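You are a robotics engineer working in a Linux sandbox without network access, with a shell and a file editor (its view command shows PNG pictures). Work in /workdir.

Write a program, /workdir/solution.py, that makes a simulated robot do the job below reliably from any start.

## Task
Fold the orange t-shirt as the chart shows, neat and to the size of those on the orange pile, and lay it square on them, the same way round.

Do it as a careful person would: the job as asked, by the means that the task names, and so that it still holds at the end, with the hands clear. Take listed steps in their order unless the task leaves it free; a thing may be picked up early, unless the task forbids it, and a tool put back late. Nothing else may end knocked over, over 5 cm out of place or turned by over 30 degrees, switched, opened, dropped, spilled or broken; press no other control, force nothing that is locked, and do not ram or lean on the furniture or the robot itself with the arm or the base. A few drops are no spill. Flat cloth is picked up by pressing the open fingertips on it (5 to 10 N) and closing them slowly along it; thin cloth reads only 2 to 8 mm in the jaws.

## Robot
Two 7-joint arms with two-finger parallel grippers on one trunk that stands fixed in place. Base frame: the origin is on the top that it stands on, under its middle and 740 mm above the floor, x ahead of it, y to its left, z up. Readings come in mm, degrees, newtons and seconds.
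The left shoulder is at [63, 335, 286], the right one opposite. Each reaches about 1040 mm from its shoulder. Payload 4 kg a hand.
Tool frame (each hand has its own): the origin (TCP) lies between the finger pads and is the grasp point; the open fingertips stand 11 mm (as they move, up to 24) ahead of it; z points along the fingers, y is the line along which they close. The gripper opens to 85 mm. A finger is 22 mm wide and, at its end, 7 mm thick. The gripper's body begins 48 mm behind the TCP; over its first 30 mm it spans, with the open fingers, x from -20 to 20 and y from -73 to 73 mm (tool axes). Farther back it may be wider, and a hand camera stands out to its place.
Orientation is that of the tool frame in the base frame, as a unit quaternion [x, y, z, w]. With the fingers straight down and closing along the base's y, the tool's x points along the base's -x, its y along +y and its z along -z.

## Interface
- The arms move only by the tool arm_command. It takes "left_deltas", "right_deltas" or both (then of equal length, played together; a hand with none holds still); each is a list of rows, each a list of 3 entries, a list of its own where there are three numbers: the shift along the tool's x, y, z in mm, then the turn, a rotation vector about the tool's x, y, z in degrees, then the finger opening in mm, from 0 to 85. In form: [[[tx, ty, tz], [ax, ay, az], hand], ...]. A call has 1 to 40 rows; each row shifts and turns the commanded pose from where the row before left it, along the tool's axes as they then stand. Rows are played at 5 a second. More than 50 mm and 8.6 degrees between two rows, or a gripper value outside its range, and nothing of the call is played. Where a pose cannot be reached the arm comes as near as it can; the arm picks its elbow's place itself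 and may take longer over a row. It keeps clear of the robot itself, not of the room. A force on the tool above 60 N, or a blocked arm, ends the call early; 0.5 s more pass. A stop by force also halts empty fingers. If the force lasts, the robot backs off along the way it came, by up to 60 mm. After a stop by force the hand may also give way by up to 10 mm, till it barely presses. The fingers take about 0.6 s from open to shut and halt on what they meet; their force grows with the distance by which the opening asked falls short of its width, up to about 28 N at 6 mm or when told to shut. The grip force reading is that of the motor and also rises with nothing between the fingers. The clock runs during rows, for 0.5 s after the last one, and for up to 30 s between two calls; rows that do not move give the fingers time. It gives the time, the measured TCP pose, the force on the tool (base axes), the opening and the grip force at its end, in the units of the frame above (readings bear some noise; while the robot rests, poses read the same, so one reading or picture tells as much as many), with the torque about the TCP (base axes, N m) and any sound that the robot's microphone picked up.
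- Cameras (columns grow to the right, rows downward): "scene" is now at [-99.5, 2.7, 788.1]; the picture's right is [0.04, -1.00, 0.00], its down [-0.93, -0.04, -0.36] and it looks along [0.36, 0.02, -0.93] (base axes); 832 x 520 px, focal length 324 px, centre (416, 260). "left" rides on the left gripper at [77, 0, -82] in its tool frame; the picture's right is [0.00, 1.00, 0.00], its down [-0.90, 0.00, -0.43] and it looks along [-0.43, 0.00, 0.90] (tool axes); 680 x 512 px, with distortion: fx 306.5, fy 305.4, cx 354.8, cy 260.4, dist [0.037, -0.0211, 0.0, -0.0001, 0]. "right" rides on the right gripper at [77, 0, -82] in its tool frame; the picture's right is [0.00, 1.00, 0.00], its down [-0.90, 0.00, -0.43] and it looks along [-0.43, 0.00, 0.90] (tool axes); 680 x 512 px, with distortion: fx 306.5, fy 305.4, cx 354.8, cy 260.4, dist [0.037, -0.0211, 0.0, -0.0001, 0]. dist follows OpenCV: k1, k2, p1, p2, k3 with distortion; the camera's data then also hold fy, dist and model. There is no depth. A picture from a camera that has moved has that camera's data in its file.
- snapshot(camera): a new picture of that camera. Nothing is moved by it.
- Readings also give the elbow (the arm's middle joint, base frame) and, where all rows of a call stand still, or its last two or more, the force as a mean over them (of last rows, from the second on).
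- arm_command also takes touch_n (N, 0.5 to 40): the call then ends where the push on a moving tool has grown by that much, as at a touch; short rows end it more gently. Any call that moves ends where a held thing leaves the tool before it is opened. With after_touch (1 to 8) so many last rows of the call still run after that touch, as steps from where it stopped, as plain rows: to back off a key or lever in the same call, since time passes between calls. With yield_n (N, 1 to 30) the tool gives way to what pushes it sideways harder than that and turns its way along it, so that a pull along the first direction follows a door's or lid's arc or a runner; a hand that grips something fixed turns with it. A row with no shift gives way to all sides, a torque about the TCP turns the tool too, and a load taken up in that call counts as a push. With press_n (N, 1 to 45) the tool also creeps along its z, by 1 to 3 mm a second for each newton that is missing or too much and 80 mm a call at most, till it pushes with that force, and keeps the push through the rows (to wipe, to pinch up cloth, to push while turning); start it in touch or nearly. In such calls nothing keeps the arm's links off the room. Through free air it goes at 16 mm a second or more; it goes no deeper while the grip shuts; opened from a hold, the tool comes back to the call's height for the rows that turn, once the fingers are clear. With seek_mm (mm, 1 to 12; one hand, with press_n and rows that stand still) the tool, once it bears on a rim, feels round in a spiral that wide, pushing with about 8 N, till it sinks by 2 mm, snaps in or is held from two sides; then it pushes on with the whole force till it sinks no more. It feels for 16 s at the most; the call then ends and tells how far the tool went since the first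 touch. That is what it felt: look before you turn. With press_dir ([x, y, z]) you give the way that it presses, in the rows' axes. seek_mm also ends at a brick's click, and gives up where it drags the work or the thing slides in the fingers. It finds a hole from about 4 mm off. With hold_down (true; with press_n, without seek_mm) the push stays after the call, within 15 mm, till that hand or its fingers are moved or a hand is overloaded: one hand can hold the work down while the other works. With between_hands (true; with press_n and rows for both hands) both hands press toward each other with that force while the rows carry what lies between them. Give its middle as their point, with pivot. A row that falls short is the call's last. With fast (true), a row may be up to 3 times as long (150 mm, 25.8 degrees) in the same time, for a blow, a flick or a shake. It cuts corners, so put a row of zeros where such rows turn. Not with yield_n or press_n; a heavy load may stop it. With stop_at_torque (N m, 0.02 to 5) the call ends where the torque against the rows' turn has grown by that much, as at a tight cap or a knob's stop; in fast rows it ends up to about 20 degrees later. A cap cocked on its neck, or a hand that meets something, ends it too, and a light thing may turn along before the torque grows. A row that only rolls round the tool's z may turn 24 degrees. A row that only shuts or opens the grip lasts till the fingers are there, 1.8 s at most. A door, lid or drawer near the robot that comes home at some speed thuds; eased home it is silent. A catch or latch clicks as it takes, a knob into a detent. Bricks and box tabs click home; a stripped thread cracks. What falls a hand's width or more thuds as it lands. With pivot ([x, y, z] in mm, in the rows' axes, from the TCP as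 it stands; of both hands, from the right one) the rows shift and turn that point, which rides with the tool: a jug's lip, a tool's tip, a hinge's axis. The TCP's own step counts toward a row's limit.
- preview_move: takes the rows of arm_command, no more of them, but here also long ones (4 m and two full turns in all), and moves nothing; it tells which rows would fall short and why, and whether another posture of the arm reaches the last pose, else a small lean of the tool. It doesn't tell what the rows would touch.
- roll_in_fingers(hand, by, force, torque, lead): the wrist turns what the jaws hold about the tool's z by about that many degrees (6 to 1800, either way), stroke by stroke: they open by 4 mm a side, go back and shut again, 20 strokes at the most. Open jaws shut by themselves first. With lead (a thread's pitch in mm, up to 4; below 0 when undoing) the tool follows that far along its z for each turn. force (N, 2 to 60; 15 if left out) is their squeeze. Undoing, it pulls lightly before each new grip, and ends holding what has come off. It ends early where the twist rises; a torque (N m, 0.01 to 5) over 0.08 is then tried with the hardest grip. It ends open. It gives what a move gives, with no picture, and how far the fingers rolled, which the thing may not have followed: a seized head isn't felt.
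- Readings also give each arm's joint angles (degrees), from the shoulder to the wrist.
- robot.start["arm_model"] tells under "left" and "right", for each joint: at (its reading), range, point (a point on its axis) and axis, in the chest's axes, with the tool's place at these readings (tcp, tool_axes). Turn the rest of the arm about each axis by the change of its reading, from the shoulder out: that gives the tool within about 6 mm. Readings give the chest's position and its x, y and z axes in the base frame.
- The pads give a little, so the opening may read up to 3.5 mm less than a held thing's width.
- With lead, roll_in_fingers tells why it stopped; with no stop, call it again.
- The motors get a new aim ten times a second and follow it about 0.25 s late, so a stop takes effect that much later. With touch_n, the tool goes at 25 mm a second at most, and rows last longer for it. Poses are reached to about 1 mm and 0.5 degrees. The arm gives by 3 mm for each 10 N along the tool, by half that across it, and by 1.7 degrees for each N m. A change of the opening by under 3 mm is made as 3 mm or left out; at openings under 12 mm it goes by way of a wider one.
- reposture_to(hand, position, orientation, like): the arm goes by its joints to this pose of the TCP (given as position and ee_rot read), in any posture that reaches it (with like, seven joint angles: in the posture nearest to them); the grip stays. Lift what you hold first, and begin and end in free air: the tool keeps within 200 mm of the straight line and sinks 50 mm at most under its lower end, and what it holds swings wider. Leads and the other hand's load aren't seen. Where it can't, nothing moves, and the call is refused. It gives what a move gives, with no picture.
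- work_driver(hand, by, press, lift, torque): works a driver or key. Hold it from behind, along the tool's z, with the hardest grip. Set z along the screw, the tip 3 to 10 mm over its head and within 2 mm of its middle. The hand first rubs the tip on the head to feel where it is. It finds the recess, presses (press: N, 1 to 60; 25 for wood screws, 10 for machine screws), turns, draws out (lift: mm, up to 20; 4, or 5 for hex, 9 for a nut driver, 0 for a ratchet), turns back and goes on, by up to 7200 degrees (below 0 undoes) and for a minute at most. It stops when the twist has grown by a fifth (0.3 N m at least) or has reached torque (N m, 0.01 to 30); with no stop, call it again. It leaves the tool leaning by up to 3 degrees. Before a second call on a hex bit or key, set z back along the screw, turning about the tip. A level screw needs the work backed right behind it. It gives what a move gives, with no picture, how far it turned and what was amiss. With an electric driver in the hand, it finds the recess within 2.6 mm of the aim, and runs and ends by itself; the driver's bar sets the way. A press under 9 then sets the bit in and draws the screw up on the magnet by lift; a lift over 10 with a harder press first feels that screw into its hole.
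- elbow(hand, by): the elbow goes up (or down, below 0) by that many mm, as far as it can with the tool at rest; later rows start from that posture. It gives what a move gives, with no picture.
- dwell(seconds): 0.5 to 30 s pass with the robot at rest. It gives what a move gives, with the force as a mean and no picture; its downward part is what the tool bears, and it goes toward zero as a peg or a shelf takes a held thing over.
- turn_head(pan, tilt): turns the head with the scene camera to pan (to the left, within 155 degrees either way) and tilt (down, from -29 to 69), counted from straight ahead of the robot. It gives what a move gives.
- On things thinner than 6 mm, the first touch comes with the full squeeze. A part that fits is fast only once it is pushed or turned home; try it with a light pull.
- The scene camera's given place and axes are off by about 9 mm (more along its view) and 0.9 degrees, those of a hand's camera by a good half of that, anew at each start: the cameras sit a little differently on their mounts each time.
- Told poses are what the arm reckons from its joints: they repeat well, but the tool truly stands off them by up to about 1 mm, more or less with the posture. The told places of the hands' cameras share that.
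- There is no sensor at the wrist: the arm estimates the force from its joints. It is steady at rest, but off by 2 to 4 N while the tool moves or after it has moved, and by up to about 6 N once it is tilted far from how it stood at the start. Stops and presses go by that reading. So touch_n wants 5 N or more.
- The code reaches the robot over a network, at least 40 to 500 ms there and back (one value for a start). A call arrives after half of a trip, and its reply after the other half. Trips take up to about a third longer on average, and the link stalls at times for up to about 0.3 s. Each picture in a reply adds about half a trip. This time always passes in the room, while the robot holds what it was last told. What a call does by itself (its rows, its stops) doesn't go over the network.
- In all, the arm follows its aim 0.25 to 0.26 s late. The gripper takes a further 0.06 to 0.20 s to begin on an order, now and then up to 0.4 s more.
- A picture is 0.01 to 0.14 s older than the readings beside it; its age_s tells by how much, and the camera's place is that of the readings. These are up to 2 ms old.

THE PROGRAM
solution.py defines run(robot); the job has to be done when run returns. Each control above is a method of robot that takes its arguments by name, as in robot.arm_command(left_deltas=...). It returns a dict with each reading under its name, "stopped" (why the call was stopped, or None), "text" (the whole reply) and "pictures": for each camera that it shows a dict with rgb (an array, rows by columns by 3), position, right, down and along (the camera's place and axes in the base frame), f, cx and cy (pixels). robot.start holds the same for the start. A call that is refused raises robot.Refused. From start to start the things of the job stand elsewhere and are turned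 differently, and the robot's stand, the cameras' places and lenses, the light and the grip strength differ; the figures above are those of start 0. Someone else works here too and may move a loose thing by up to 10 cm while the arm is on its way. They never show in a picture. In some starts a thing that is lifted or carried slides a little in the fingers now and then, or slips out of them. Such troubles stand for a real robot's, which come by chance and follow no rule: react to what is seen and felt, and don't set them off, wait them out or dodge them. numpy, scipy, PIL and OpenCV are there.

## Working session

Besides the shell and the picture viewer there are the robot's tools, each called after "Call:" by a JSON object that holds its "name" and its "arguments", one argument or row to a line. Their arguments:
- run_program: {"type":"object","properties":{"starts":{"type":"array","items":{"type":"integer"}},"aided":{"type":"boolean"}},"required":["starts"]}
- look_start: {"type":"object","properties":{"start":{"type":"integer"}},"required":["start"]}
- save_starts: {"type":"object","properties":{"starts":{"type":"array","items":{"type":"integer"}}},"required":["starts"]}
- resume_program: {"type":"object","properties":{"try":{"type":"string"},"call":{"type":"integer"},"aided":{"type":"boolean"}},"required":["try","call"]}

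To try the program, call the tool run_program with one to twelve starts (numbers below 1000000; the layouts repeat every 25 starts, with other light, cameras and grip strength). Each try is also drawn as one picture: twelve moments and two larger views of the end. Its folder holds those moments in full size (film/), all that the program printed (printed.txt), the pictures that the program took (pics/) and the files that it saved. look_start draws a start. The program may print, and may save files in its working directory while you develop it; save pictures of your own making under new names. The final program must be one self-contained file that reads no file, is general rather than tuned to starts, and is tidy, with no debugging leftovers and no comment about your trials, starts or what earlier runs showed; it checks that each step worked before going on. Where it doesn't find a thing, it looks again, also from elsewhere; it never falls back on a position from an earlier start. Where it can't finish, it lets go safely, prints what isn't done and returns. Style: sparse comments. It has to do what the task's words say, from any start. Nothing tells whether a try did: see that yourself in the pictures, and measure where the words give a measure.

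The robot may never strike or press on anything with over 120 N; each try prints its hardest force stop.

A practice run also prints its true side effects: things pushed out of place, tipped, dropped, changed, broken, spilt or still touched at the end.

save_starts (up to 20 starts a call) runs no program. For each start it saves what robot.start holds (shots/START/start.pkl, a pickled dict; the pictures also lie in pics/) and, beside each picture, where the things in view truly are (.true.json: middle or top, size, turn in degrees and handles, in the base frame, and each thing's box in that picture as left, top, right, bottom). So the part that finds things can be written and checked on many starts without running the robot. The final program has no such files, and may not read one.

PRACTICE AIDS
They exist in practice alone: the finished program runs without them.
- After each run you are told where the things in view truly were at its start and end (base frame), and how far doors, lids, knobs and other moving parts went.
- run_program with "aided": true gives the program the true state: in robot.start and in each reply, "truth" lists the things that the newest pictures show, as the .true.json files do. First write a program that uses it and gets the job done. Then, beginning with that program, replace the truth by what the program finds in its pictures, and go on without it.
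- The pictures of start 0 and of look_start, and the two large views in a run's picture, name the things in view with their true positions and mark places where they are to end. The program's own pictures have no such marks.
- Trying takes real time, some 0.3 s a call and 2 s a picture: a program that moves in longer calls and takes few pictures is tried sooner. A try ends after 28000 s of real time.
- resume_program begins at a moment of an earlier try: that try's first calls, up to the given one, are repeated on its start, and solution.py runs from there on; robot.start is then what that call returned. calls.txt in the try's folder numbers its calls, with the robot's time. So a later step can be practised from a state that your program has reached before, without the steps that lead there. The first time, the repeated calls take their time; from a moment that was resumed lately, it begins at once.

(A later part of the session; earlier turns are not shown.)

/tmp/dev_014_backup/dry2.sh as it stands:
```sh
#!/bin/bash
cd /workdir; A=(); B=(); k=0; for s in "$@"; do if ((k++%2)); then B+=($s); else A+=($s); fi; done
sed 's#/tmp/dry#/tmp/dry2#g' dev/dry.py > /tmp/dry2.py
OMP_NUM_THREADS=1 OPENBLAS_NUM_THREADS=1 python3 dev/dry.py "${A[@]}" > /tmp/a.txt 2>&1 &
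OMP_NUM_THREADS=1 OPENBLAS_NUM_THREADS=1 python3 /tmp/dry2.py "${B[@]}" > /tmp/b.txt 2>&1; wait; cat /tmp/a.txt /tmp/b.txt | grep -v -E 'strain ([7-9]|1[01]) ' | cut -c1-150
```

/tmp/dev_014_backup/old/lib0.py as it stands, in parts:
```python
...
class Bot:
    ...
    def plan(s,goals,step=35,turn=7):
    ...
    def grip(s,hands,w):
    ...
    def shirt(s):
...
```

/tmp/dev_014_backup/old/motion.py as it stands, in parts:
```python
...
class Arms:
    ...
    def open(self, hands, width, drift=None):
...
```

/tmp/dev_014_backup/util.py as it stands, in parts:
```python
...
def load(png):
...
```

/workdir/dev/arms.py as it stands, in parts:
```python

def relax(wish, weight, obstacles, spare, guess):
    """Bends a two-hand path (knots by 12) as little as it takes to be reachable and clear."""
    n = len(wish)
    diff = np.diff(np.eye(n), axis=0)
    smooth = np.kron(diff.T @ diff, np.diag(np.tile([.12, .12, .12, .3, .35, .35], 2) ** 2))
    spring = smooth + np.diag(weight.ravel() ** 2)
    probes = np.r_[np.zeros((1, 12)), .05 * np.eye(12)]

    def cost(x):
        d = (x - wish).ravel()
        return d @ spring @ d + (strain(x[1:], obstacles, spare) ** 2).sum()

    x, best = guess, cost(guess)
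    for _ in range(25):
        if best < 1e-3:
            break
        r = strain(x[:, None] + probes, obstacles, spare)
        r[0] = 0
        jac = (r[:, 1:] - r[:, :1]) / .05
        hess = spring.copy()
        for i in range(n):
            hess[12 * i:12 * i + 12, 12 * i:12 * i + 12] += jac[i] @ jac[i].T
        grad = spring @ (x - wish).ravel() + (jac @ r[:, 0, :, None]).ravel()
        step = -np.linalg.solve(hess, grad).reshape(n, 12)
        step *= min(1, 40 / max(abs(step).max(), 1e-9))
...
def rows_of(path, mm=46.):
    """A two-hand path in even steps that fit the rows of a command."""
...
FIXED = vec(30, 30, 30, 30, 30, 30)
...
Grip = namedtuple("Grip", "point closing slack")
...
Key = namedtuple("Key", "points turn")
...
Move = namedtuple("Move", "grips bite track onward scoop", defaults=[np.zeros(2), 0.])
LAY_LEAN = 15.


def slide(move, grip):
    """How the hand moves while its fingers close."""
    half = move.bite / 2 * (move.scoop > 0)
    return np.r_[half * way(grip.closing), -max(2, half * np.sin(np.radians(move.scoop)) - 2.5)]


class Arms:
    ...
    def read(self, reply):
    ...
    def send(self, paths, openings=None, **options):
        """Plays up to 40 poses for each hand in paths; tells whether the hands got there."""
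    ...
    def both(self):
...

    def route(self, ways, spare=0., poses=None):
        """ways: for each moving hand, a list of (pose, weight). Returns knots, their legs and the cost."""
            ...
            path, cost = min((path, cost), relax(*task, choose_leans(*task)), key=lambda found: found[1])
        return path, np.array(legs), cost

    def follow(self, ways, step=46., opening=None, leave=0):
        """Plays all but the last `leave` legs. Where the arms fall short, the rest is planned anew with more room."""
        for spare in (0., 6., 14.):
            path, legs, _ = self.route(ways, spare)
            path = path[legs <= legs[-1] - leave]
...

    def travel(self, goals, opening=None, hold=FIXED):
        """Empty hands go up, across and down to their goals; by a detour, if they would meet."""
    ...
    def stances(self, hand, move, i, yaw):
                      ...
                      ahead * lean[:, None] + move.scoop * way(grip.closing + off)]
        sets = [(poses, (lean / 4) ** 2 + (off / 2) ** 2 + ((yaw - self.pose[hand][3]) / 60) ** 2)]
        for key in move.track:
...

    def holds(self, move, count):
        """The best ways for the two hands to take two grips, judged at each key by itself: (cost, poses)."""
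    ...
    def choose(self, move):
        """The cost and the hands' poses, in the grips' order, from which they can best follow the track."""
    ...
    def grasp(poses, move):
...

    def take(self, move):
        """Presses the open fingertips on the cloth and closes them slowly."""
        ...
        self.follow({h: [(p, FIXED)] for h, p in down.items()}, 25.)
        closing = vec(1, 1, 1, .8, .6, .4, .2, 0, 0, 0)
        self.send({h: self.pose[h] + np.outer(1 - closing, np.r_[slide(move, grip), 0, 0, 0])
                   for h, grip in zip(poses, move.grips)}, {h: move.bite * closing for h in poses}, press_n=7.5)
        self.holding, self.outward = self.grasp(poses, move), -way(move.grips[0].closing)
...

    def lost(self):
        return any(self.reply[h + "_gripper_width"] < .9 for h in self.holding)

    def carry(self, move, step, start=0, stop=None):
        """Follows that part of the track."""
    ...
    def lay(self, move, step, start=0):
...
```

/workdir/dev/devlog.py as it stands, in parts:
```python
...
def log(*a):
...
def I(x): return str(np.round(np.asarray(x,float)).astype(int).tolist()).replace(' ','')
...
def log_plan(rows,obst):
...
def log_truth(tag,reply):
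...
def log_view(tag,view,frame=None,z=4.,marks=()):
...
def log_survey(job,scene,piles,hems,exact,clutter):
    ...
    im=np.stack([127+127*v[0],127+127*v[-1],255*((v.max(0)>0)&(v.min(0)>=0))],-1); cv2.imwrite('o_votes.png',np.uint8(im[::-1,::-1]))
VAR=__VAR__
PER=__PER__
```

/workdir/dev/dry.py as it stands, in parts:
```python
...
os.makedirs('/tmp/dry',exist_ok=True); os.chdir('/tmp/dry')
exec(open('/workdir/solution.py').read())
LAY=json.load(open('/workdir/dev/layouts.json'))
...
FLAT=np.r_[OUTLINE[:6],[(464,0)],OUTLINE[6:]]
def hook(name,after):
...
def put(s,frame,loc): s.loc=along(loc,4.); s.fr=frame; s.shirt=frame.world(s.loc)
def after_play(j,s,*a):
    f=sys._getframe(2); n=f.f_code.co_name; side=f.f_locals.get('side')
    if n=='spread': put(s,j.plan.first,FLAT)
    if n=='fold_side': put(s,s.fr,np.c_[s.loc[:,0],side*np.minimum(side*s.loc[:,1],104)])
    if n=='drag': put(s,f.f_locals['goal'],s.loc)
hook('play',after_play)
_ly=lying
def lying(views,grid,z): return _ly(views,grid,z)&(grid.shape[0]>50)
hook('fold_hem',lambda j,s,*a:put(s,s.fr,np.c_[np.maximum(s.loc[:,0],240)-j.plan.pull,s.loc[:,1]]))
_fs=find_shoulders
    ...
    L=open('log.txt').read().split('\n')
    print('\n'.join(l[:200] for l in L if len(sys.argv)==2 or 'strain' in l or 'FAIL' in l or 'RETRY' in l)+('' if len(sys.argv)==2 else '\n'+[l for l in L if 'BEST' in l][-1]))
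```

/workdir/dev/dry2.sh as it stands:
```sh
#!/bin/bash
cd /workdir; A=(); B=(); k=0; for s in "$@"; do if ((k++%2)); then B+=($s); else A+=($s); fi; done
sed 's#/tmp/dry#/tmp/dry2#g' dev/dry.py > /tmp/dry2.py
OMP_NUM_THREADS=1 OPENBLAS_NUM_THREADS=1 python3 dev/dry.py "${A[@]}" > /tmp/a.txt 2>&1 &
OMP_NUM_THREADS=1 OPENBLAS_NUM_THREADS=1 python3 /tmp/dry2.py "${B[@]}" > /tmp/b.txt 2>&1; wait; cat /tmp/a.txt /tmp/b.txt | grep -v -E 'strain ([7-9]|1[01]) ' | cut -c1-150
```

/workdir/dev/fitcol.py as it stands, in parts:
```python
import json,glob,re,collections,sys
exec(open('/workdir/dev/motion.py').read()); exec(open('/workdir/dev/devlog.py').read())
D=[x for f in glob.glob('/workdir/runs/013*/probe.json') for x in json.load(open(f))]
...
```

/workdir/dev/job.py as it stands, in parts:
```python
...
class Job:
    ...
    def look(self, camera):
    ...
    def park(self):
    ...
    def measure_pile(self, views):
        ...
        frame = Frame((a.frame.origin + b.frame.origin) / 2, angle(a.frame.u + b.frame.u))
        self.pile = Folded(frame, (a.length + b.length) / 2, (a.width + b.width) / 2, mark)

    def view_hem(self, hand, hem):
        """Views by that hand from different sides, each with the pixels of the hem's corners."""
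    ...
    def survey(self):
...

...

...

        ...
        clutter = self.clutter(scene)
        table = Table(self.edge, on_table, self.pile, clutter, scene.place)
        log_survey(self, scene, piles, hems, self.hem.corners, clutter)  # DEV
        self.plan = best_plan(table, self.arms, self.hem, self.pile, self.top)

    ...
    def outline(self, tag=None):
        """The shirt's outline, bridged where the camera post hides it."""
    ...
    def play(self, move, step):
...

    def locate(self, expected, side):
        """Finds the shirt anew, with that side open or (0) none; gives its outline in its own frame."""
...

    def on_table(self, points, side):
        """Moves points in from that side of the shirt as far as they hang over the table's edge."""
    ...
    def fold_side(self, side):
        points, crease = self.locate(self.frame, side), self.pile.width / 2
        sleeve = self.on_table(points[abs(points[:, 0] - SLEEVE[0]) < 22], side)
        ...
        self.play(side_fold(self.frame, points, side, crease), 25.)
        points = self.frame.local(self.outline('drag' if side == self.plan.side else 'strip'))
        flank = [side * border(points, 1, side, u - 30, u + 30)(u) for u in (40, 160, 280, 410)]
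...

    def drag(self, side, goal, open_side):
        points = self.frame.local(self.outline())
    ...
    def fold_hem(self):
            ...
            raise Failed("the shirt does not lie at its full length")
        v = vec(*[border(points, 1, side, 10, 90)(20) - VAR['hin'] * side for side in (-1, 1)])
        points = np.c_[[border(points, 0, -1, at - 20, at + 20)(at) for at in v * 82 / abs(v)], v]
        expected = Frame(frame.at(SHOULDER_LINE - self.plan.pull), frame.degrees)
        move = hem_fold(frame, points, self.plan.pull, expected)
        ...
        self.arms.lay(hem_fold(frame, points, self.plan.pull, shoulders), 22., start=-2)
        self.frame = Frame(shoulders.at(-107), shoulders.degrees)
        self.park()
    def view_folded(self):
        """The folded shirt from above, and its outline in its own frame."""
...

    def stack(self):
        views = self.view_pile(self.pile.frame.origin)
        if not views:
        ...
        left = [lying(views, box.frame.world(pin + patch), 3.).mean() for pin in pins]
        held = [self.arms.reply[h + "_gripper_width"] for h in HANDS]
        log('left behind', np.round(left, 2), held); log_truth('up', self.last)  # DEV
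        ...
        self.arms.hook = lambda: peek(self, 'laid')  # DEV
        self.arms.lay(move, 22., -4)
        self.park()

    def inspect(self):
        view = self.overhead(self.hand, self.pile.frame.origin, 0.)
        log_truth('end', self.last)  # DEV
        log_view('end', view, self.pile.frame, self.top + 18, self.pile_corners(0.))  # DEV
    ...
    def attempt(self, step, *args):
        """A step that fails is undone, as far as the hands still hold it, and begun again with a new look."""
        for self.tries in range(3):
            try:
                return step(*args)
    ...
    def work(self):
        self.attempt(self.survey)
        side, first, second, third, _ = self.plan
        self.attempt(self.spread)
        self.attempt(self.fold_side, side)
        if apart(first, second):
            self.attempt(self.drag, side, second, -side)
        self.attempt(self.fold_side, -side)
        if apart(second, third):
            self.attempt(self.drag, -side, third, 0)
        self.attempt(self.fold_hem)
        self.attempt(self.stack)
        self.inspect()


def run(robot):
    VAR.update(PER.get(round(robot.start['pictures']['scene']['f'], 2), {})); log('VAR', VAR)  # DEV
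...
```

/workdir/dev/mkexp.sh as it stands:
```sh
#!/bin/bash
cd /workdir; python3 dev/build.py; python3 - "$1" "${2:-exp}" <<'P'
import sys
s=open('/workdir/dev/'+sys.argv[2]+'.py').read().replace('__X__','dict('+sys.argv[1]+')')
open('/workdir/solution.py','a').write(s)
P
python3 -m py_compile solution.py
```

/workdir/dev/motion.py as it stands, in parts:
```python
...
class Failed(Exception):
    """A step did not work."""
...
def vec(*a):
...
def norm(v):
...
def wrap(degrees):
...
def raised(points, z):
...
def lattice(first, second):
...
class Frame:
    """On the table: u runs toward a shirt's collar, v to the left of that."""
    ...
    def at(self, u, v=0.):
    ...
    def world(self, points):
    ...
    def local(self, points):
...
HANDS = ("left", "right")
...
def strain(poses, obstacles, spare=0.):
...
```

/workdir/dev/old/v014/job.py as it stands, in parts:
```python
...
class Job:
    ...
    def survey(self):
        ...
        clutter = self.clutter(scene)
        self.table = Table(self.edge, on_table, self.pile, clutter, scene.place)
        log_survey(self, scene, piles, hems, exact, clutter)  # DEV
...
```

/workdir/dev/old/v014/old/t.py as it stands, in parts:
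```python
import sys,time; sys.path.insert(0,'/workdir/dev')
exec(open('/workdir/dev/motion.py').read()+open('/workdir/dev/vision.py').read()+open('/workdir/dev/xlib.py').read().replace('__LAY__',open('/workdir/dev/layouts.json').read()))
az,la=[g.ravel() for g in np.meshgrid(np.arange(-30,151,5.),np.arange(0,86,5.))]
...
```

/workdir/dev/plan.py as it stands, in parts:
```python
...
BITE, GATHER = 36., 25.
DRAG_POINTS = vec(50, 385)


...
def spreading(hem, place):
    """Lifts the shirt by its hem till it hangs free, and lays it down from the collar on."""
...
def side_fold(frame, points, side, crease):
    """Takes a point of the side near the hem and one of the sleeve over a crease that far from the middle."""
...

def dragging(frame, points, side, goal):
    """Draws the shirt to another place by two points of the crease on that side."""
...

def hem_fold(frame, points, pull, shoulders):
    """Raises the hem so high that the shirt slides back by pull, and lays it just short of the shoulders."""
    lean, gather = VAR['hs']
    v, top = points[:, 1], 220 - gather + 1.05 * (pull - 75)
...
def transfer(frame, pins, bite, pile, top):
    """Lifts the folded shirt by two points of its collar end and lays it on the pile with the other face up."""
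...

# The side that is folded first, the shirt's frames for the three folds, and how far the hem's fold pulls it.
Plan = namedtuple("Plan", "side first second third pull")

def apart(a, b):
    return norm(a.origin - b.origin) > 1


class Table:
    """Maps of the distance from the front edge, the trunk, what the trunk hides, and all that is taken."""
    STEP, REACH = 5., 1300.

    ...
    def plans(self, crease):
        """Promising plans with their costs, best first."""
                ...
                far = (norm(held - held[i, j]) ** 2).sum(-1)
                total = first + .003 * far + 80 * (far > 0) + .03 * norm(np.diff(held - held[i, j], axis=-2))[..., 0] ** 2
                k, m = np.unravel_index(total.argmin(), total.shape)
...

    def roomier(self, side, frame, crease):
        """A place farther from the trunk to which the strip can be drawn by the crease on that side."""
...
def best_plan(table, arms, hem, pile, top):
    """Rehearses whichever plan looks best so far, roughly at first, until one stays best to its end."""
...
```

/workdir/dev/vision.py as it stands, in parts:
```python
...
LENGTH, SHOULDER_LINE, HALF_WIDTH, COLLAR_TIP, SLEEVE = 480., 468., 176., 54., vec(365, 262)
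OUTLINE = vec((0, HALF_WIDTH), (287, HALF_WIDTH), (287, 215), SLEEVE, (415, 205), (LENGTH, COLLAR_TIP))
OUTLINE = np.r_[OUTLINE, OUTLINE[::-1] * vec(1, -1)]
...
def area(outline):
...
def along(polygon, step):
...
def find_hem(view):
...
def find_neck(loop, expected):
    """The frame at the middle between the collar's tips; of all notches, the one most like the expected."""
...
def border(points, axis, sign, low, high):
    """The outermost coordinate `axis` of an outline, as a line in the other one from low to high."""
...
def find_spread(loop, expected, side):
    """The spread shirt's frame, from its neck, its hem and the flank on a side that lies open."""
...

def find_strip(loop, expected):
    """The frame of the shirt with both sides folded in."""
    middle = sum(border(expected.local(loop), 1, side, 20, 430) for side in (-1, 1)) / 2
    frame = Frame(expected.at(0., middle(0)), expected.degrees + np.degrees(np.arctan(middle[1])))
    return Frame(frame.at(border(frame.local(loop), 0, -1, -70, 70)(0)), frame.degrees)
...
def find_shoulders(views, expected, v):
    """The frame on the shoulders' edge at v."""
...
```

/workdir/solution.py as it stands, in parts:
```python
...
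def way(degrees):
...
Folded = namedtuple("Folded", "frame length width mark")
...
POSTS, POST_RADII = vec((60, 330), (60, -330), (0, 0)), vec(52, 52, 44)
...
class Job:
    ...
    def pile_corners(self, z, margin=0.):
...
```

```bash
cd /workdir; python3 - <<'E'
import re
def sub(f, a, b, n=1):
    s=open(f).read(); assert s.count(a)>=1,(f,a); open(f,'w').write(s.replace(a,b) if n==0 else s.replace(a,b,n))
def cut(f, a, b, new):
    s=open(f).read(); i=s.index(a); j=s.index(b,i) if b else len(s); open(f,'w').write(s[:i]+new+s[j:])

A='dev/arms.py'
sub(A,'def relax(wish, weight, obstacles, spare, guess):','def relax(wish, weight, obstacles, spare, guess, firm=1.):')
sub(A,'(strain(x[1:], obstacles, spare) ** 2).sum()','((firm * strain(x[1:], obstacles, spare)) ** 2).sum()')
sub(A,'r = strain(x[:, None] + probes, obstacles, spare)','r = firm * strain(x[:, None] + probes, obstacles, spare)')
sub(A,'def route(self, ways, spare=0., poses=None):','def route(self, ways, spare=0., poses=None, firm=False):')
sub(A,'''        return path, np.array(legs), cost
''','''        if firm and strain(path[1:], self.obstacles, spare).max() > 2:
            path = relax(*task, path, 7.)[0]
        return path, np.array(legs), cost
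''')
sub(A,'''        for spare in (0., 6., 14.):
            path, legs, _ = self.route(ways, spare)''','''        for spare in (2., 7., 14.):
            path, legs, _ = self.route(ways, spare, firm=True)''')
sub(A,'def slide(move, grip):','def plough(move, grip):')
sub(A,'slide(move, grip)','plough(move, grip)',0)
sub(A,'(lean / 4) ** 2 + (off / 2) ** 2','(lean / (2.5 if move.scoop else 4)) ** 2 + (5 * off / grip.slack) ** 2')
cut(A,'    def take(self, move):','        closing = vec(1, 1, 1, .8','''    def approach(self, move):
        cost, poses = self.choose(move)
        log('take', I(cost), {h: I(p) for h, p in poses.items()})  # DEV
        above, down = ({h: p + vec(0, 0, z, 0, 0, 0) for h, p in poses.items()} for z in (50, 1))
        if not (self.travel(above, {h: move.bite for h in poses}) and self.follow({h: [(down[h], FIXED)] for h in poses}, 25.)):
            raise Failed("the hands could not get to the cloth")
        return poses

    def push(self, move):
        """Presses the fingertips on the cloth, and keeps the push all along the track."""
        poses = self.approach(move)
        path = self.route(self.along(self.grasp(poses, move), move, poses), 4., firm=True)[0]
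        rows = np.r_[np.tile(self.both(), (6, 1)), rows_of(path, 15.)][:40]
        rows[:, 2::6] = rows[0, 2::6]
        log_plan(rows, self.obstacles)  # DEV
        self.send({h: rows[:, 6 * i:6 * i + 6] for i, h in enumerate(HANDS)}, press_n=PUSH)

    def take(self, move):
        """Presses the open fingertips on the cloth and closes them slowly."""
        poses = self.approach(move)
''')
sub(A,'press_n=7.5)','press_n=PUSH)')
sub(A,'LAY_LEAN = 15.','LAY_LEAN, PUSH = 15., 7.5')

P='dev/plan.py'
sub(P,'DRAG_POINTS = vec(50, 385)\n','')
cut(P,'def dragging(','def hem_fold(','''def sliding(frame, goal, points, z):
    """Pressed together at these points, all layers go along the table as one."""
    start, turn = frame.world(points), wrap(goal.degrees - frame.degrees)
    shift, track = (goal.world(points) - start).mean(0), []
    for share in np.linspace(0, 1, int(abs(turn) / 25) + 2)[1:]:
        between = Frame(start.mean(0) + share * shift, frame.degrees + share * turn)
        track.append(Key(raised(between.world(points - points.mean(0)), z), share * turn))
    return Move([Grip(raised(p, z), frame.degrees + 90, 60.) for p in start], 20., track)


def strip_slide(frame, goal, crease):
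    """Each hand takes the flank that leads, so that the cloth is drawn rather than pushed."""
    u = vec(50, 385)
    return sliding(frame, goal, np.c_[u, np.copysign(crease - 24, frame.local(goal.at(u))[:, 1])], 11.)


def pack_slide(frame, goal):
    return sliding(frame, goal, vec((-10, -78), (-10, 78)), 20.)


''')
sub(P,'''def hem_fold(frame, points, pull, shoulders):
    """Raises the hem so high that the shirt slides back by pull, and lays it just short of the shoulders."""
''','''def shoulders_after(frame, pull):
    return Frame(frame.at(SHOULDER_LINE - pull), frame.degrees)


def hem_fold(frame, points, pull, shoulders):
    """Raises the hem so high that the shirt slides back by pull, and lays it just short of the shoulders."""
''')
cut(P,'# The side that is folded first','def apart','')
sub(P,'''def apart(a, b):
    return norm(a.origin - b.origin) > 1
''','''def apart(a, b):
    return norm(a.at(vec(0, 240)) - b.at(vec(0, 240))).max() > 1


def rectangle(back, front, half):
    return vec((front, half), (front, -half), (back, -half), (back, half))
''')
sub(P,'.003 * far + 80 * (far > 0)','.002 * far + 30 * (far > 0)')
cut(P,'    def roomier(',None,'''    def places(self, frame, outline):
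        """Different frames, with their costs, to which a shirt of that outline can be slid."""
        middle, rim = outline.mean(0), along(outline - outline.mean(0), 45.)
        shifts = lattice(*[np.arange(-280, 281, 20)] * 2).reshape(-1, 2)

        def lack(turn, share, wishes):
            points = share * shifts[:, None] + Frame(frame.world(middle), frame.degrees + share * turn).world(rim)
            return sum(k * ((least - self.read(field, points)).clip(0) ** 2).sum(-1) for k, field, least in wishes)

        at_end = (1, self.inside, 22), (1, self.free, 5), (.1, self.seen, 15), (.02, self.trunk, 60)
        on_way = (.3, self.inside, -20), (.3, self.free, -15), (1, self.trunk, 0)
        found = [(lack(0, 0, at_end)[0], frame)]
        for turn in range(-120, 121, 10):
            cost = 20 + .05 * norm(shifts) + .15 * abs(turn) + lack(turn, 1, at_end)
            cost += sum(lack(turn, share, on_way) for share in (.25, .5, .75))
            for _ in range(5):
                i, turned = cost.argmin(), Frame((0, 0), frame.degrees + turn)
                found.append((cost[i], Frame(frame.world(middle) + shifts[i] - turned.world(middle), turned.degrees)))
                cost[norm(shifts - shifts[i]) < 55] = np.inf
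        return sorted(found, key=lambda place: place[0])[:70]


def easiest(arms, options):
    """Of options (cost, choice, weighted moves), the best choice: rehearsed roughly, then the best few in full."""
    def rough(option):
        return option[0] + sum(k * arms.holds(move._replace(track=move.track[::-2]), 1)[0][0] for k, move in option[2])

    def full(option):
        return option[0] + sum(k * arms.choose(move)[0] for k, move in option[2])

    if not options:
        raise Failed("there is no room to fold the shirt")
    _t = _time.time()  # DEV
    best = min(sorted(options, key=rough)[:4], key=full)
    log('plan', len(options), 'prior', I(best[0]), 'rough', I(rough(best)), [I(arms.choose(m)[0]) for _, m in best[2]], '%.0f s' % (_time.time() - _t), *[I(np.r_[f.origin, f.degrees]) if isinstance(f, Frame) else f for f in best[1]], 'BEST')  # DEV
    return best[1]


def plan_sides(table, arms, hem, crease):
    """The side that is folded first, and the shirt's frames for that fold and for the other one."""
    points, options = vec((20, HALF_WIDTH), SLEEVE), []
    for cost, side, first, second in table.plans(crease):
        moves = [side_fold(frame, points * vec(1, s), s, crease) for frame, s in ((first, side), (second, -side))]
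        moves += [spreading(hem, first)] + [strip_slide(first, second, crease)] * int(apart(first, second))
        options.append((cost, (side, first, second), [(.3, move) for move in moves]))
    return easiest(arms, options)


def plan_hem(table, arms, frame, crease):
    """The frame for the hem's fold, and how far that fold pulls the shirt."""
    points, options = vec((0, 20 - crease), (0, crease - 20)), []
    for (cost, place), pull in product(table.places(frame, rectangle(-15, LENGTH, crease)), (75., 165.)):
        moves = [(1, hem_fold(place, points, pull, shoulders_after(place, pull)))]
        moves += [(.3, strip_slide(frame, place, crease))] * int(apart(frame, place))
        options.append((cost + .1 * pull, (place, pull), moves))
    return easiest(arms, options)


def plan_lift(table, arms, box, pile, top):
    """The frame from which the folded shirt is best taken to the pile."""
    pins, options = vec((68, -84), (68, 84)), []
    for cost, place in table.places(box.frame, rectangle(-box.length / 2, box.length / 2 + 10, box.width / 2)):
        moves = [(1, transfer(place, pins, 50., pile.frame, top))]
        moves += [(.3, pack_slide(box.frame, place))] * int(apart(box.frame, place))
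        options.append((cost, (place,), moves))
    return easiest(arms, options)[0]
''')

V='dev/vision.py'
cut(V,'def find_strip(','    frame = Frame(expected.at(0., middle(0))','''def find_strip(loop, expected, sides, crease):
    """The shirt's frame, from its hem and the creases on those sides."""
    middle = sum(border(expected.local(loop), 1, side, 20, 430) - side * crease for side in sides) / len(sides)
''')

J='dev/job.py'
sub(J,'table = Table(','self.table = Table(')
sub(J,'self.plan = best_plan(table, self.arms, self.hem, self.pile, self.top)','self.side, self.first, self.second = plan_sides(self.table, self.arms, self.hem, self.crease)')
sub(J,'''(a.width + b.width) / 2, mark)
''','''(a.width + b.width) / 2, mark)
        self.crease = self.pile.width / 2
''')
cut(J,'    def locate(','    def on_table(','''    def locate(self, open_side=0, folded=(-1, 1)):
        """Finds the shirt anew, by its open side or else by its creases; gives its outline in its own frame."""
        loop = self.outline()
        self.frame = find_spread(loop, self.frame, open_side) if open_side else find_strip(loop, self.frame, folded, self.crease)
        return self.frame.local(loop)

    def spread(self):
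        self.park()
        hem = find_hem(self.look("scene"))
        if hem is None:
            raise Failed("the hem's corners are not to be seen")
        self.frame = self.first
        self.play(spreading(hem, self.frame), 36.)
        self.outline('flat')  # DEV
        points = self.locate(self.side)
        log('spread', I(np.ptp(points, axis=0)), I(area(points) / 1000), I(self.first.local(self.frame.at(240))))  # DEV
        if np.ptp(points[:, 0]) < LENGTH - 45 or area(points) < .7 * area(OUTLINE):
            raise Failed("the shirt does not lie flat")

''')
sub(J,'points, crease = self.locate(self.frame, side), self.pile.width / 2','points, crease = self.locate(side), self.crease')
sub(J,"'drag' if side == self.plan.side else 'strip'","'drag' if side == self.side else 'strip'")
cut(J,'    def drag(','        v = vec(*[border(points, 1, side, 10, 90)','''    def slide(self, goal, folded=(-1, 1)):
        """Slides the shirt, which has those sides folded in, to the goal."""
        self.locate(0, folded)
        self.arms.push(strip_slide(self.frame, goal, self.crease))
        self.park()
        self.frame = goal
        self.outline('half' if len(folded) == 1 else 'moved')  # DEV
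        self.locate(0, folded)
        log('slid', I(goal.local(self.frame.at(vec(0, LENGTH)))))  # DEV
        if norm(goal.at(vec(0, LENGTH)) - self.frame.at(vec(0, LENGTH))).max() > (25, 35, 60)[self.tries]:
            raise Failed("the shirt did not come along")

    def fold_hem(self):
        self.locate()
        place, pull = plan_hem(self.table, self.arms, self.frame, self.crease)
        if apart(place, self.frame):
            self.slide(place)
        points = self.locate()
        frame = self.frame
        log('strip', [I(border(points, 1, s, u - 30, u + 30)(u)) for s in (-1, 1) for u in (40, 160, 280, 410)], log_neck(frame, points))  # DEV
        if points[:, 0].max() < 330:
            raise Failed("the shirt does not lie at its full length")
''')
cut(J,'        expected = Frame(frame.at(SHOULDER_LINE','        self.frame = Frame(shoulders.at(-107)','''        expected = shoulders_after(frame, pull)
        move = hem_fold(frame, points, pull, expected)
        self.arms.take(move)
        self.arms.carry(move, 24., stop=1)
        if min(self.arms.held()) < (1.7, 1.7, 1)[self.tries]:
            raise Failed("a layer of the hem stayed on the table")
        self.arms.carry(move, 24., 1, -2)
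        shoulders = find_shoulders([self.look(h) for h in HANDS], expected, vec(-82, 82))
        log_truth('lift', self.last)  # DEV
        log('shoulders', pull, I(expected.local(shoulders.origin)), I(shoulders.degrees - frame.degrees))  # DEV
        self.arms.lay(hem_fold(frame, points, pull, shoulders), 22., start=-2)
''')
sub(J,'''    def stack(self):
''','''    def bring_round(self):
        """Slides the folded shirt to where the hands can take it well."""
        box, _ = self.view_folded()
        log_view('pack0', self.seen, box.frame, 12.); log('folded', I(box.frame.origin), I(box.frame.degrees), I([box.length, box.width]))  # DEV
        place = plan_lift(self.table, self.arms, box, self.pile, self.top)
        if apart(place, box.frame):
            self.arms.push(pack_slide(box.frame, place))
            self.frame = place
            self.park()

    def stack(self):
''')
sub(J,'held = [self.arms.reply[h + "_gripper_width"] for h in HANDS]','held = self.arms.held()')
sub(J,'''        self.arms.lay(move, 22., -4)
        self.park()
''','''        self.arms.lay(move, 22., -4)
''')
sub(J,'''    def inspect(self):
''','''    def inspect(self):
        self.park()
''')
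cut(J,'        side, first, second, third, _ = self.plan','def run(robot)','''        self.attempt(self.spread)
        self.attempt(self.fold_side, self.side)
        if apart(self.first, self.second):
            self.attempt(self.slide, self.second, [self.side])
        self.attempt(self.fold_side, -self.side)
        self.attempt(self.fold_hem)
        self.attempt(self.bring_round)
        self.attempt(self.stack)
        self.attempt(self.inspect)


''')
sub(J,'''        for self.tries in range(3):
''','''        if checkpoint(self, step.__name__ + str(args[-1:])): return  # DEV
        for self.tries in range(3):
''')
sub(A,'''    def lost(self):
        return any(self.reply[h + "_gripper_width"] < .9 for h in self.holding)
''','''    def held(self):
        return [self.reply[h + "_gripper_width"] for h in self.holding]

    def lost(self):
        return any(width < .9 for width in self.held())
''')
D='dev/devlog.py'
sub(D,'VAR=__VAR__','''def log_neck(frame,points):
    try: return 'neck '+I(frame.local(find_neck(frame.world(points),Frame(frame.at(LENGTH),frame.degrees)).origin))
    except Failed: return ''
import pickle as _pk
def checkpoint(job,name):
    """Saves the job's state before a step; on a resumed try, skips the steps before VAR['resume']."""
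    if VAR.get('resume'):
        run,want=VAR['resume']
        if not hasattr(job,'resumed'):
            job.resumed=False; job.__dict__.update(_thaw(_pk.load(open(f'/workdir/runs/{run}/state_{want}.pkl','rb')))); job.arms.obstacles=job.obst
            job.table=Table(*job.table_args)
        if name==want: job.resumed=True
        if not job.resumed: return True
        if name==VAR.get('until'): raise SystemExit
    job.obst=job.arms.obstacles
    _pk.dump(_freeze({k:v for k,v in job.__dict__.items() if k not in ('robot','arms','last','seen','table','resumed')}),open(f'state_{name}.pkl','wb'))
    log('STEP',name,'at',max(job.arms.reply['time'],getattr(job,'last',{}).get('time',0)))
def _freeze(x):
    if isinstance(x,Frame): return {'@':'Frame','a':[x.origin,x.degrees]}
    if hasattr(x,'_fields'): return {'@':type(x).__name__,'a':[_freeze(y) for y in x]}
    if isinstance(x,dict): return {k:_freeze(v) for k,v in x.items()}
    return type(x)(_freeze(y) for y in x) if isinstance(x,(list,tuple)) else x
def _thaw(x):
    if isinstance(x,dict): return globals()[x['@']](*map(_thaw,x['a'])) if '@' in x else {k:_thaw(v) for k,v in x.items()}
    return type(x)(_thaw(y) for y in x) if isinstance(x,(list,tuple)) else x
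VAR=__VAR__''')
sub(J,'        log_survey(self,','        self.table_args = self.edge, on_table, self.pile, clutter, scene.place  # DEV\n        log_survey(self,')

Y='dev/dry.py'
sub(Y,"put(s,j.plan.first,FLAT)","put(s,j.first,FLAT)")
sub(Y,"    if n=='drag': put(s,f.f_locals['goal'],s.loc)\n","")
sub(Y,"hook('fold_hem',lambda j,s,*a:put(s,s.fr,np.c_[np.maximum(s.loc[:,0],240)-j.plan.pull,s.loc[:,1]]))","""hook('fold_hem',lambda j,s,*a:put(s,j.frame,np.c_[np.maximum(s.loc[:,0],240)-360,s.loc[:,1]]))
_push=Arms.push
def push(a,move):
    _push(a,move); L=sys._getframe(1).f_locals; put(a.robot,L.get('goal') or L['place'],a.robot.loc)
Arms.push=push""")
sub(Y,"""if len(sys.argv)==2 or 'strain' in l or 'FAIL' in l or 'RETRY' in l)+('' if len(sys.argv)==2 else '\\n'+[l for l in L if 'BEST' in l][-1]))""","""if len(sys.argv)==2 or 'strain' in l or 'FAIL' in l or 'RETRY' in l or 'BEST' in l))""")
E
python3 dev/build.py; time python3 dev/dry.py 9 | grep -v '^t=' | cut -c1-200
```

```text
===== 9 78.2 s sim 228
VAR {'hem': -16, 'k': (33, 32), 'gather': 42, 'ts': 16.0, 'tv': 84, 'hs': (8.0, 30), 'hin': 20, 'hz': 30, 'taut': 1.04, 'lay': ((218, 190), (123, 125), (38, 60), (-4, 22))}
STEP survey() at 0.0
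   hem views right 3
   hem views left 3
   misfit 0.1
survey hand right [0.1, -0.3, 0.1, -0.0, -0.0, 0.0] [0.0, 0.0, -0.0, -0.0, -0.0, 0.0] scene [0.1, -0.0, 0.7, -0.0, 0.0, 0.1] top 40.6 pile [149,-533] 168.0 [231,207] [-43,0] edge -374 179.9 clutter [[
   hem err [[0,-4],[-1,4]]
   pile err [0,0] -0.0
plan 10 prior 205 rough 247 ['153', '50', '679', '102'] 13 s -1 [252,166,260] [198,183,256] BEST
STEP spread() at 38.79999999999999
take 690 {'left': '[215,-24,4,4,0,0]', 'right': '[225,-298,7,184,-16,-1]'}
## flat t=0 [[221, 3, 2], [243, -324, 2], [-7, -224, 1], [-25, -142, 1]] [25, -201, 35] top 104.0 c [[221, 3, 2], [-43, -120, 28], [4, -246, 12], [303, -215, 3]]
spread [479,521] 177 [240,0]
STEP fold_side(-1,) at 72.4
side -1 [252,166] -100 [[20,-176],[363,-261]]
take 168 {'left': '[84,186,8,80,3,20]', 'right': '[-63,-156,6,260,-1,-8]'}
## drag t=0 [[221, 3, 2], [243, -324, 2], [-7, -224, 1], [-25, -142, 1]] [25, -201, 35] top 104.0 c [[221, 3, 2], [-43, -120, 28], [4, -246, 12], [303, -215, 3]]
crease [104,104,104,104]
STEP slide([-1],) at 93.2
take 103 {'left': '[166,139,13,260,1,8]', 'right': '[104,-209,15,260,-4,-24]'}
## half t=0 [[221, 3, 2], [243, -324, 2], [-7, -224, 1], [-25, -142, 1]] [25, -201, 35] top 104.0 c [[221, 3, 2], [-43, -120, 28], [4, -246, 12], [303, -215, 3]]
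slid [[0,0],[480,-1]]
STEP fold_side(1,) at 106.19999999999999
side 1 [198,183] -104 [[20,172],[365,259]]
take 49 {'left': '[354,122,4,256,0,0]', 'right': '[353,-233,4,256,0,0]'}
## strip t=0 [[221, 3, 2], [243, -324, 2], [-7, -224, 1], [-25, -142, 1]] [25, -201, 35] top 104.0 c [[221, 3, 2], [-43, -120, 28], [4, -246, 12], [303, -215, 3]]
crease [104,104,105,105]
STEP g() at 124.59999999999998
plan 140 prior 107 rough 144 ['53', '29'] 27 s [198,168,-84] 165.0 BEST
take 29 {'left': '[263,115,11,256,0,0]', 'right': '[179,-220,15,256,-5,-19]'}
## moved t=0 [[221, 3, 2], [243, -324, 2], [-7, -224, 1], [-25, -142, 1]] [25, -201, 35] top 104.0 c [[221, 3, 2], [-43, -120, 28], [4, -246, 12], [303, -215, 3]]
slid [[0,0],[480,0]]
strip ['-104', '-104', '-104', '-104', '104', '104', '104', '104'] neck [478,-1]
take 56 {'right': '[126,150,8,186,13,-7]', 'left': '[278,165,6,186,-3,-8]'}
## lift t=0 [[221, 3, 2], [243, -324, 2], [-7, -224, 1], [-25, -142, 1]] [25, -201, 35] top 104.0 c [[221, 3, 2], [-43, -120, 28], [4, -246, 12], [303, -215, 3]]
shoulders 165.0 [0,0] 0
STEP bring_round() at 161.19999999999996
## pack t=0 [[221, 3, 2], [243, -324, 2], [-7, -224, 1], [-25, -142, 1]] [25, -201, 35] top 104.0 c [[221, 3, 2], [-43, -120, 28], [4, -246, 12], [303, -215, 3]]
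folded [219,-24] -84 [234,204]
plan 70 prior 42 rough 128 ['385', '34'] 27 s [196,-111,36] BEST
take 34 {'right': '[140,-17,21,96,0,4]', 'left': '[296,-6,20,96,0,0]'}
STEP stack() at 180.59999999999994
pile [149,-533] 168.0 [231,207]
## pack t=0 [[221, 3, 2], [243, -324, 2], [-7, -224, 1], [-25, -142, 1]] [25, -201, 35] top 104.0 c [[221, 3, 2], [-43, -120, 28], [4, -246, 12], [303, -215, 3]]
pack [196,-110] 36 [234,204] [105,105] [[62,-84],[62,84]] 52
take 343 {'right': '[314,-123,12,126,-15,-6]', 'left': '[225,1,13,126,-6,-19]'}
left behind [0. 0.] [5.5, 5.5]
## up t=0 [[221, 3, 2], [243, -324, 2], [-7, -224, 1], [-25, -142, 1]] [25, -201, 35] top 104.0 c [[221, 3, 2], [-43, -120, 28], [4, -246, 12], [303, -215, 3]]
## hang t=0 [[221, 3, 2], [243, -324, 2], [-7, -224, 1], [-25, -142, 1]] [25, -201, 35] top 104.0 c [[221, 3, 2], [-43, -120, 28], [4, -246, 12], [303, -215, 3]]
## laid t=0 [[221, 3, 2], [243, -324, 2], [-7, -224, 1], [-25, -142, 1]] [25, -201, 35] top 104.0 c [[221, 3, 2], [-43, -120, 28], [4, -246, 12], [303, -215, 3]]
STEP inspect() at 218.39999999999995
## end t=0 [[221, 3, 2], [243, -324, 2], [-7, -224, 1], [-25, -142, 1]] [25, -201, 35] top 104.0 c [[221, 3, 2], [-43, -120, 28], [4, -246, 12], [303, -215, 3]]
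end ('[-5,7]', 0.0, '[216,194]', '[-1,4]')

real	1m18.698s
user	1m20.702s
sys	0m0.947s
```

```bash
cd /workdir; cp solution.py /tmp/sol_dry.py; sed -i "s#exec(open('/workdir/solution.py').read())#exec(open(os.environ.get('SOL','/workdir/solution.py')).read())#" dev/dry.py
(SOL=/tmp/sol_dry.py bash dev/dry2.sh 3 6 23 16 0 11 20 2 8 4 14 19 1 17 24 5 > /tmp/dry_all.txt 2>&1 &)
cat > dev/e3.py <<'E'

import re as _re
def restore(robot, run):
    job = Job(robot)
    text = open(f'/workdir/runs/{run}/log.txt').read()
    m = _re.search(r'survey hand (\w+) (\[.*?\]) (\[.*?\]) scene (\[.*?\]) top (\S+) pile (\S+) (\S+) (\S+) (\S+) edge (\S+) (\S+) clutter (\S+)', text)
    job.hand = m[1]; job.errors[m[1]] = np.array(eval(m[2])); job.errors[[h for h in HANDS if h != m[1]][0]] = np.array(eval(m[3])); job.errors['scene'] = np.array(eval(m[4])); job.top = float(m[5])
    f = Frame(eval(m[6]), float(m[7])); job.pile = Folded(f, *eval(m[8]), f.world(eval(m[9]))); job.crease = job.pile.width / 2
    job.edge = Frame(float(m[10]) * way(float(m[11])), float(m[11]))
    job.table_args = job.edge, np.r_[POSTS, job.pile_corners(0.)[:, :2]], job.pile, [vec(*x) for x in eval(m[12])], vec(-100, 0, 788)
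    job.table = Table(*job.table_args)
    m = _re.search(r'\nplan (\S+) (\S+) (\S+) (\S+) (\S+)', text)
    job.side = int(m[1]); job.first, job.second, _ = [Frame(vec(*x[:2]) - 240 * way(x[2]), x[2]) for x in map(eval, m.groups()[1:4])]
    return job

def run(robot):
    X = __X__
    log('VAR', X)
    job = restore(robot, X['run']); job.frame = job.second
    for step in (job.fold_hem, job.bring_round, job.stack, job.inspect): job.attempt(step)
E
bash dev/mkexp.sh "run='019_start9'" e3
```

```text
(no output)
```

Call:
{"name": "resume_program", "arguments": {
  "try": "019_start9",
  "call": 102,
  "aided": true
}}

```text
start 9: the program ran to its end; ended at 482 s after 89 calls; force stops 0; side effects: none; picture: runs/022_start9/film.png
truly, at the start (base frame, mm): orange t-shirt middle [82.0, -166.0, 23.0], its own corners (two of the hem, then the upper outer ends) [[221.0, 3.0, 2.0], [243.0, -324.0, 2.0], [-7.0, -224.0, 1.0], [-25.0, -142.0, 1.0]], the middle of its top edge [25.0, -201.0, 35.0], 38% lying open; folded orange t-shirt middle [149.0, -533.0, 31.0], turned 78.0 degrees; folded orange t-shirt middle [151.0, -532.0, 10.0], turned 76.0 degrees
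truly, at the end (base frame, mm): orange t-shirt middle [148.0, -532.0, 53.0], its own corners (two of the hem, then the upper outer ends) [[33.0, -554.0, 53.0], [45.0, -472.0, 57.0], [151.0, -498.0, 54.0], [129.0, -557.0, 49.0]], the middle of its top edge [52.0, -514.0, 68.0], 28% lying open; folded orange t-shirt middle [149.0, -533.0, 31.0], turned 78.0 degrees; folded orange t-shirt middle [151.0, -532.0, 10.0], turned 76.0 degrees
```

```bash
cd /workdir; d=$(ls -dt runs/* | head -1); echo $d; grep -v -E '^t=|elbow' $d/log.txt | cut -c1-200; r=${d#runs/}; python3 dev/grid.py ${r%%_*} 9 moved,pack0,pack1,end,side 1.0 1 "(40,380,100,440)"; python3 dev/fin.py ${r%%_*} 9 end; cat /tmp/a.txt /tmp/b.txt | cut -c1-150
```

```text
runs/022_start9
VAR {'run': '019_start9'}
STEP fold_hem() at 255.1
plan 140 prior 61 rough 129 ['92', '19'] 23 s [238,-167,88] 165.0 BEST
take 19 {'right': '[278,-124,11,108,0,0]', 'left': '[172,205,14,108,-5,15]'}
   !! [3,34,-24,136,47,18,23] [37,34,-2,128,4,18,-134] [328,228,5,88,0,0,318,-119,5,88,0,0] []
## moved t=0 [[267, -167, 16], [181, -157, 19], [209, 186, 16], [268, 201, 23]] [258, 302, 2] top 33.0 c [[146, 293, 2], [126, -162, 5], [333, -172, 4], [351, 292, 11]]
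slid [[-1,6],[479,7]]
strip ['-103', '-105', '-104', '-104', '106', '105', '104', '107'] neck [482,-9]
take 95 {'right': '[310,-161,6,178,-4,8]', 'left': '[158,-153,9,-2,16,7]'}
   detour 3
## lift t=0 [[277, 14, 176], [193, -2, 165], [206, 21, 16], [264, 36, 22]] [255, 138, 2] top 177.0 c [[144, 129, 2], [129, -99, 7], [343, -108, 22], [347, 125, 11]]
shoulders 165.0 [2,0] 4
STEP bring_round() at 334.2
## pack t=0 [[285, 126, 6], [199, 124, 8], [206, 21, 13], [263, 39, 18]] [255, 138, 2] top 36.0 c [[347, 125, 10], [144, 129, 2], [131, -97, 14], [346, -96, 17]]
folded [241,25] 89 [255,210]
plan 70 prior 33 rough 114 ['392', '5'] 21 s [241,-155,89] BEST
take 5 {'right': '[319,13,20,269,0,0]', 'left': '[163,17,20,89,0,0]'}
   !! [64,48,-22,94,24,43,-7] [26,32,-8,132,14,16,42] [165,-163,9,89,0,0,321,-164,9,269,0,0] []
STEP stack() at 386.9
pile [149,-532] 167.4 [231,206]
## pack t=0 [[287, -52, 6], [196, -54, 7], [209, -157, 12], [265, -138, 17]] [256, -40, 2] top 35.0 c [[349, -53, 9], [142, -50, 2], [133, -273, 12], [347, -273, 14]]
pack [241,-153] 89 [253,211] [115,105] [[71,-84],[63,84]] 53
take 354 {'right': '[323,-57,12,179,-4,-16]', 'left': '[170,-63,13,179,12,-16]'}
left behind [0. 0.] [6.4, 8.1]
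## up t=0 [[291, -110, 111], [195, -118, 113], [208, -170, 28], [264, -159, 43]] [252, -111, 89] top 117.0 c [[349, -124, 102], [135, -126, 93], [134, -282, 9], [348, -278, 13]]
## hang t=0 [[294, -617, 300], [310, -513, 305], [304, -533, 195], [284, -589, 205]] [314, -582, 283] top 307.0 c [[313, -456, 95], [247, -655, 98], [287, -671, 272], [342, -465, 121]]
## laid t=0 [[68, -568, 80], [115, -472, 78], [164, -501, 54], [138, -559, 53]] [97, -533, 62] top 82.0 c [[105, -414, 57], [45, -623, 70], [245, -662, 44], [286, -450, 51]]
STEP inspect() at 452.0
   !! [59,66,-17,43,-31,77,12] [-89,5,26,135,-23,45,38] [129,-368,132,110,-43,-16,47,-571,141,86,14,-3] ["left hand out of reach, approached as far as the arm can: row 4 (row 4: the arm would meet the
   !! [59,66,-17,43,-31,77,13] [-86,2,24,135,-19,47,33] [129,-368,134,110,-43,-16,62,-567,154,90,13,-3] ["left hand out of reach, approached as far as the arm can: row 1 (row 1: the arm would meet the
## end t=0 [[33, -554, 53], [45, -472, 57], [151, -498, 54], [129, -557, 49]] [52, -514, 68] top 92.0 c [[50, -416, 45], [21, -615, 51], [239, -655, 53], [269, -440, 53]]
end ('[4,-1]', 0.2, '[243,219]', '[23,-3]')
9 end top 92.0 hem (109,44,53) (114,-38,57) cuff (5,-34,54) (14,27,49) neck (98,1,68) box (121,-93,45) (108,106,51) (-113,100,53) (-98,-115,53)
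===== 3 82.0 s sim 234
plan 10 prior 1727 rough 1783 ['218', '110', '611', '40'] 16 s -1 [92,229,308] [60,178,300] BEST
   plan strain 11 row 41/45 pair (16, 9) at [294,244,102,128,-5,-4,29,38,102,310,-6,-30]
plan 140 prior 88 rough 226 ['151', '48'] 38 s [87,195,-50] 165.0 BEST
plan 70 prior 38 rough 79 ['74', '5'] 18 s [251,-79,30] BEST
===== 23 83.8 s sim 233
plan 10 prior 383 rough 438 ['261', '125', '613', '53'] 21 s -1 [72,269,308] [36,209,304] BEST
   plan strain 11 row 17/24 pair (4, 4) at [356,-1,181,75,-7,-3,249,-54,190,194,19,9]
plan 140 prior 35 rough 186 ['162', '63'] 31 s [104,204,-46] 75.0 BEST
   plan strain 7 row 1/2 L ball/cap (7, 6) at [66,138,19,43,21,7,173,239,18,224,-5,-12]
   plan strain 8 row 5/23 pair (2, 2) at [333,-38,148,68,1,20,429,-108,156,212,-9,10]
plan 70 prior 33 rough 70 ['50', '4'] 20 s [282,-26,34] BEST
===== 0 71.3 s sim 237
plan 10 prior 303 rough 403 ['174', '52', '1159', '143'] 12 s 1 [245,-159,96] [182,-196,100] BEST
plan 140 prior 142 rough 218 ['91', '20'] 26 s [221,-180,90] 165.0 BEST
plan 70 prior 33 rough 121 ['579', '12'] 21 s [199,-142,60] BEST
===== 20 85.4 s sim 235
plan 10 prior 258 rough 343 ['155', '56', '922', '110'] 13 s 1 [252,-166,100] [182,-196,100] BEST
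plan 140 prior 43 rough 171 ['141', '20'] 30 s [241,-240,90] 165.0 BEST
plan 70 prior 29 rough 106 ['460', '4'] 27 s [201,-142,70] BEST
===== 8 74.1 s sim 215
plan 10 prior 92 rough 101 ['7', '2', '134', '2'] 11 s 1 [428,-299,128] [408,-399,128] BEST
plan 140 prior 94 rough 111 ['45', '2'] 28 s [427,-219,128] 165.0 BEST
plan 70 prior 25 rough 90 ['506', '3'] 23 s [326,-104,108] BEST
===== 14 78.0 s sim 228
plan 10 prior 154 rough 232 ['155', '49', '832', '99'] 14 s 1 [252,-166,100] [208,-183,104] BEST
plan 140 prior 86 rough 138 ['60', '20'] 30 s [268,-189,94] 165.0 BEST
plan 70 prior 28 rough 82 ['347', '2'] 23 s [254,-112,84] BEST
===== 1 78.6 s sim 214
plan 10 prior 151 rough 158 ['2', '3', '70', '2'] 16 s 1 [484,-214,140] [494,-281,144] BEST
plan 140 prior 47 rough 63 ['56', '1'] 29 s [396,-197,124] 165.0 BEST
plan 70 prior 26 rough 63 ['308', '3'] 24 s [326,-74,104] BEST
===== 24 71.0 s sim 218
plan 10 prior 93 rough 110 ['38', '3', '86', '2'] 9 s 1 [481,-298,132] [441,-378,132] BEST
plan 140 prior 43 rough 115 ['94', '10'] 30 s [546,-257,162] 165.0 BEST
plan 70 prior 32 rough 116 ['762', '1'] 22 s [399,-160,102] BEST
===== 6 87.1 s sim 228
plan 10 prior 727 rough 781 ['262', '107', '632', '45'] 20 s -1 [92,239,308] [60,188,300] BEST
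plan 140 prior 60 rough 170 ['114', '27'] 39 s [121,189,-60] 75.0 BEST
plan 70 prior 30 rough 70 ['81', '3'] 18 s [260,-62,9] BEST
===== 16 85.4 s sim 244
plan 10 prior 1266 rough 1279 ['4', '4', '64', '67'] 12 s 1 [463,-197,136] [413,-257,136] BEST
plan 140 prior 342 rough 418 ['1600', '467'] 37 s [-198,-40,16] 165.0 BEST
plan 70 prior 41 rough 330 ['75', '49994'] 23 s [270,-204,36] BEST
   plan strain 10 row 29/29 R ball/cap (2, 6) at [-46,89,71,196,-4,-1,9,-59,78,197,42,12]
   plan strain 20 row 2/2 R ball/cap (0, 4) at [-46,89,22,196,-4,-1,8,-60,29,197,42,12]
   plan strain 30 row 28/40 R near at [85,-30,22,219,-45,-3,160,-163,29,201,21,-13]
===== 11 69.0 s sim 238
plan 10 prior 178 rough 218 ['158', '50', '647', '102'] 12 s -1 [252,166,260] [198,183,256] BEST
plan 140 prior 54 rough 134 ['85', '29'] 27 s [258,189,-94] 165.0 BEST
plan 70 prior 42 rough 113 ['553', '29'] 21 s [220,-130,6] BEST
===== 2 90.2 s sim 230
plan 10 prior 121 rough 161 ['98', '63', '561', '110'] 14 s -1 [222,200,272] [152,210,272] BEST
plan 140 prior 44 rough 59 ['33', '4'] 30 s [272,110,-88] 165.0 BEST
plan 70 prior 34 rough 93 ['335', '4'] 36 s [276,-88,2] BEST
===== 4 76.6 s sim 236
plan 10 prior 127 rough 180 ['143', '70', '699', '114'] 13 s -1 [212,200,272] [142,210,272] BEST
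plan 140 prior 44 rough 58 ['30', '4'] 30 s [262,130,-88] 165.0 BEST
plan 70 prior 32 rough 110 ['740', '4'] 22 s [266,-68,-8] BEST
===== 19 75.2 s sim 233
plan 10 prior 132 rough 220 ['155', '48', '931', '109'] 14 s 1 [252,-166,100] [192,-196,100] BEST
   plan strain 9 row 2/4 L near at [75,154,12,106,18,10,218,-171,13,101,4,-9]
plan 140 prior 69 rough 100 ['38', '20'] 30 s [271,-160,90] 165.0 BEST
plan 70 prior 33 rough 89 ['390', '2'] 21 s [230,-102,50] BEST
===== 17 71.7 s sim 226
plan 10 prior 96 rough 127 ['191', '1', '303', '3'] 15 s 1 [410,-398,120] [360,-448,120] BEST
plan 140 prior 48 rough 150 ['158', '13'] 25 s [543,-284,160] 165.0 BEST
plan 70 prior 32 rough 119 ['963', '5'] 21 s [356,-219,80] BEST
===== 5 109.5 s sim 241
plan 10 prior 387 rough 604 ['59', '131', '41480', '5'] 24 s 1 [195,189,276] [205,209,276] BEST
   plan strain 16 row 34/34 R ball/cap (1, 0) at [160,-17,56,204,-11,-5,62,242,57,397,13,11]
   plan strain 16 row 1/2 R ball/cap (1, 0) at [160,-17,32,204,-11,-5,62,242,33,397,13,11]
   plan strain 86 row 15/61 pair (9, 9) at [303,-39,415,204,25,-26,189,263,415,396,6,25]
plan 140 prior 42 rough 96 ['714', '15'] 32 s [206,141,-74] 165.0 BEST
   plan strain 12 row 3/47 pair (4, 3) at [356,-112,100,7,-11,21,223,-200,109,365,0,-3]
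plan 70 prior 34 rough 4607 ['48956', '280'] 32 s [258,-55,16] BEST
   plan strain 11 row 16/16 L ball/cap (5, 9) at [323,39,66,296,1,-38,365,-105,65,96,-18,19]
   plan strain 39 row 44/51 L ball/cap (0, 1) at [94,369,286,451,30,-62,99,512,286,248,-65,48]
   plan strain 27 row 17/17 R far at [189,454,85,472,41,-21,197,616,63,273,-32,59]
   plan strain 16 row 1/3 R far at [191,455,81,471,44,-21,202,616,64,273,-30,62]
```

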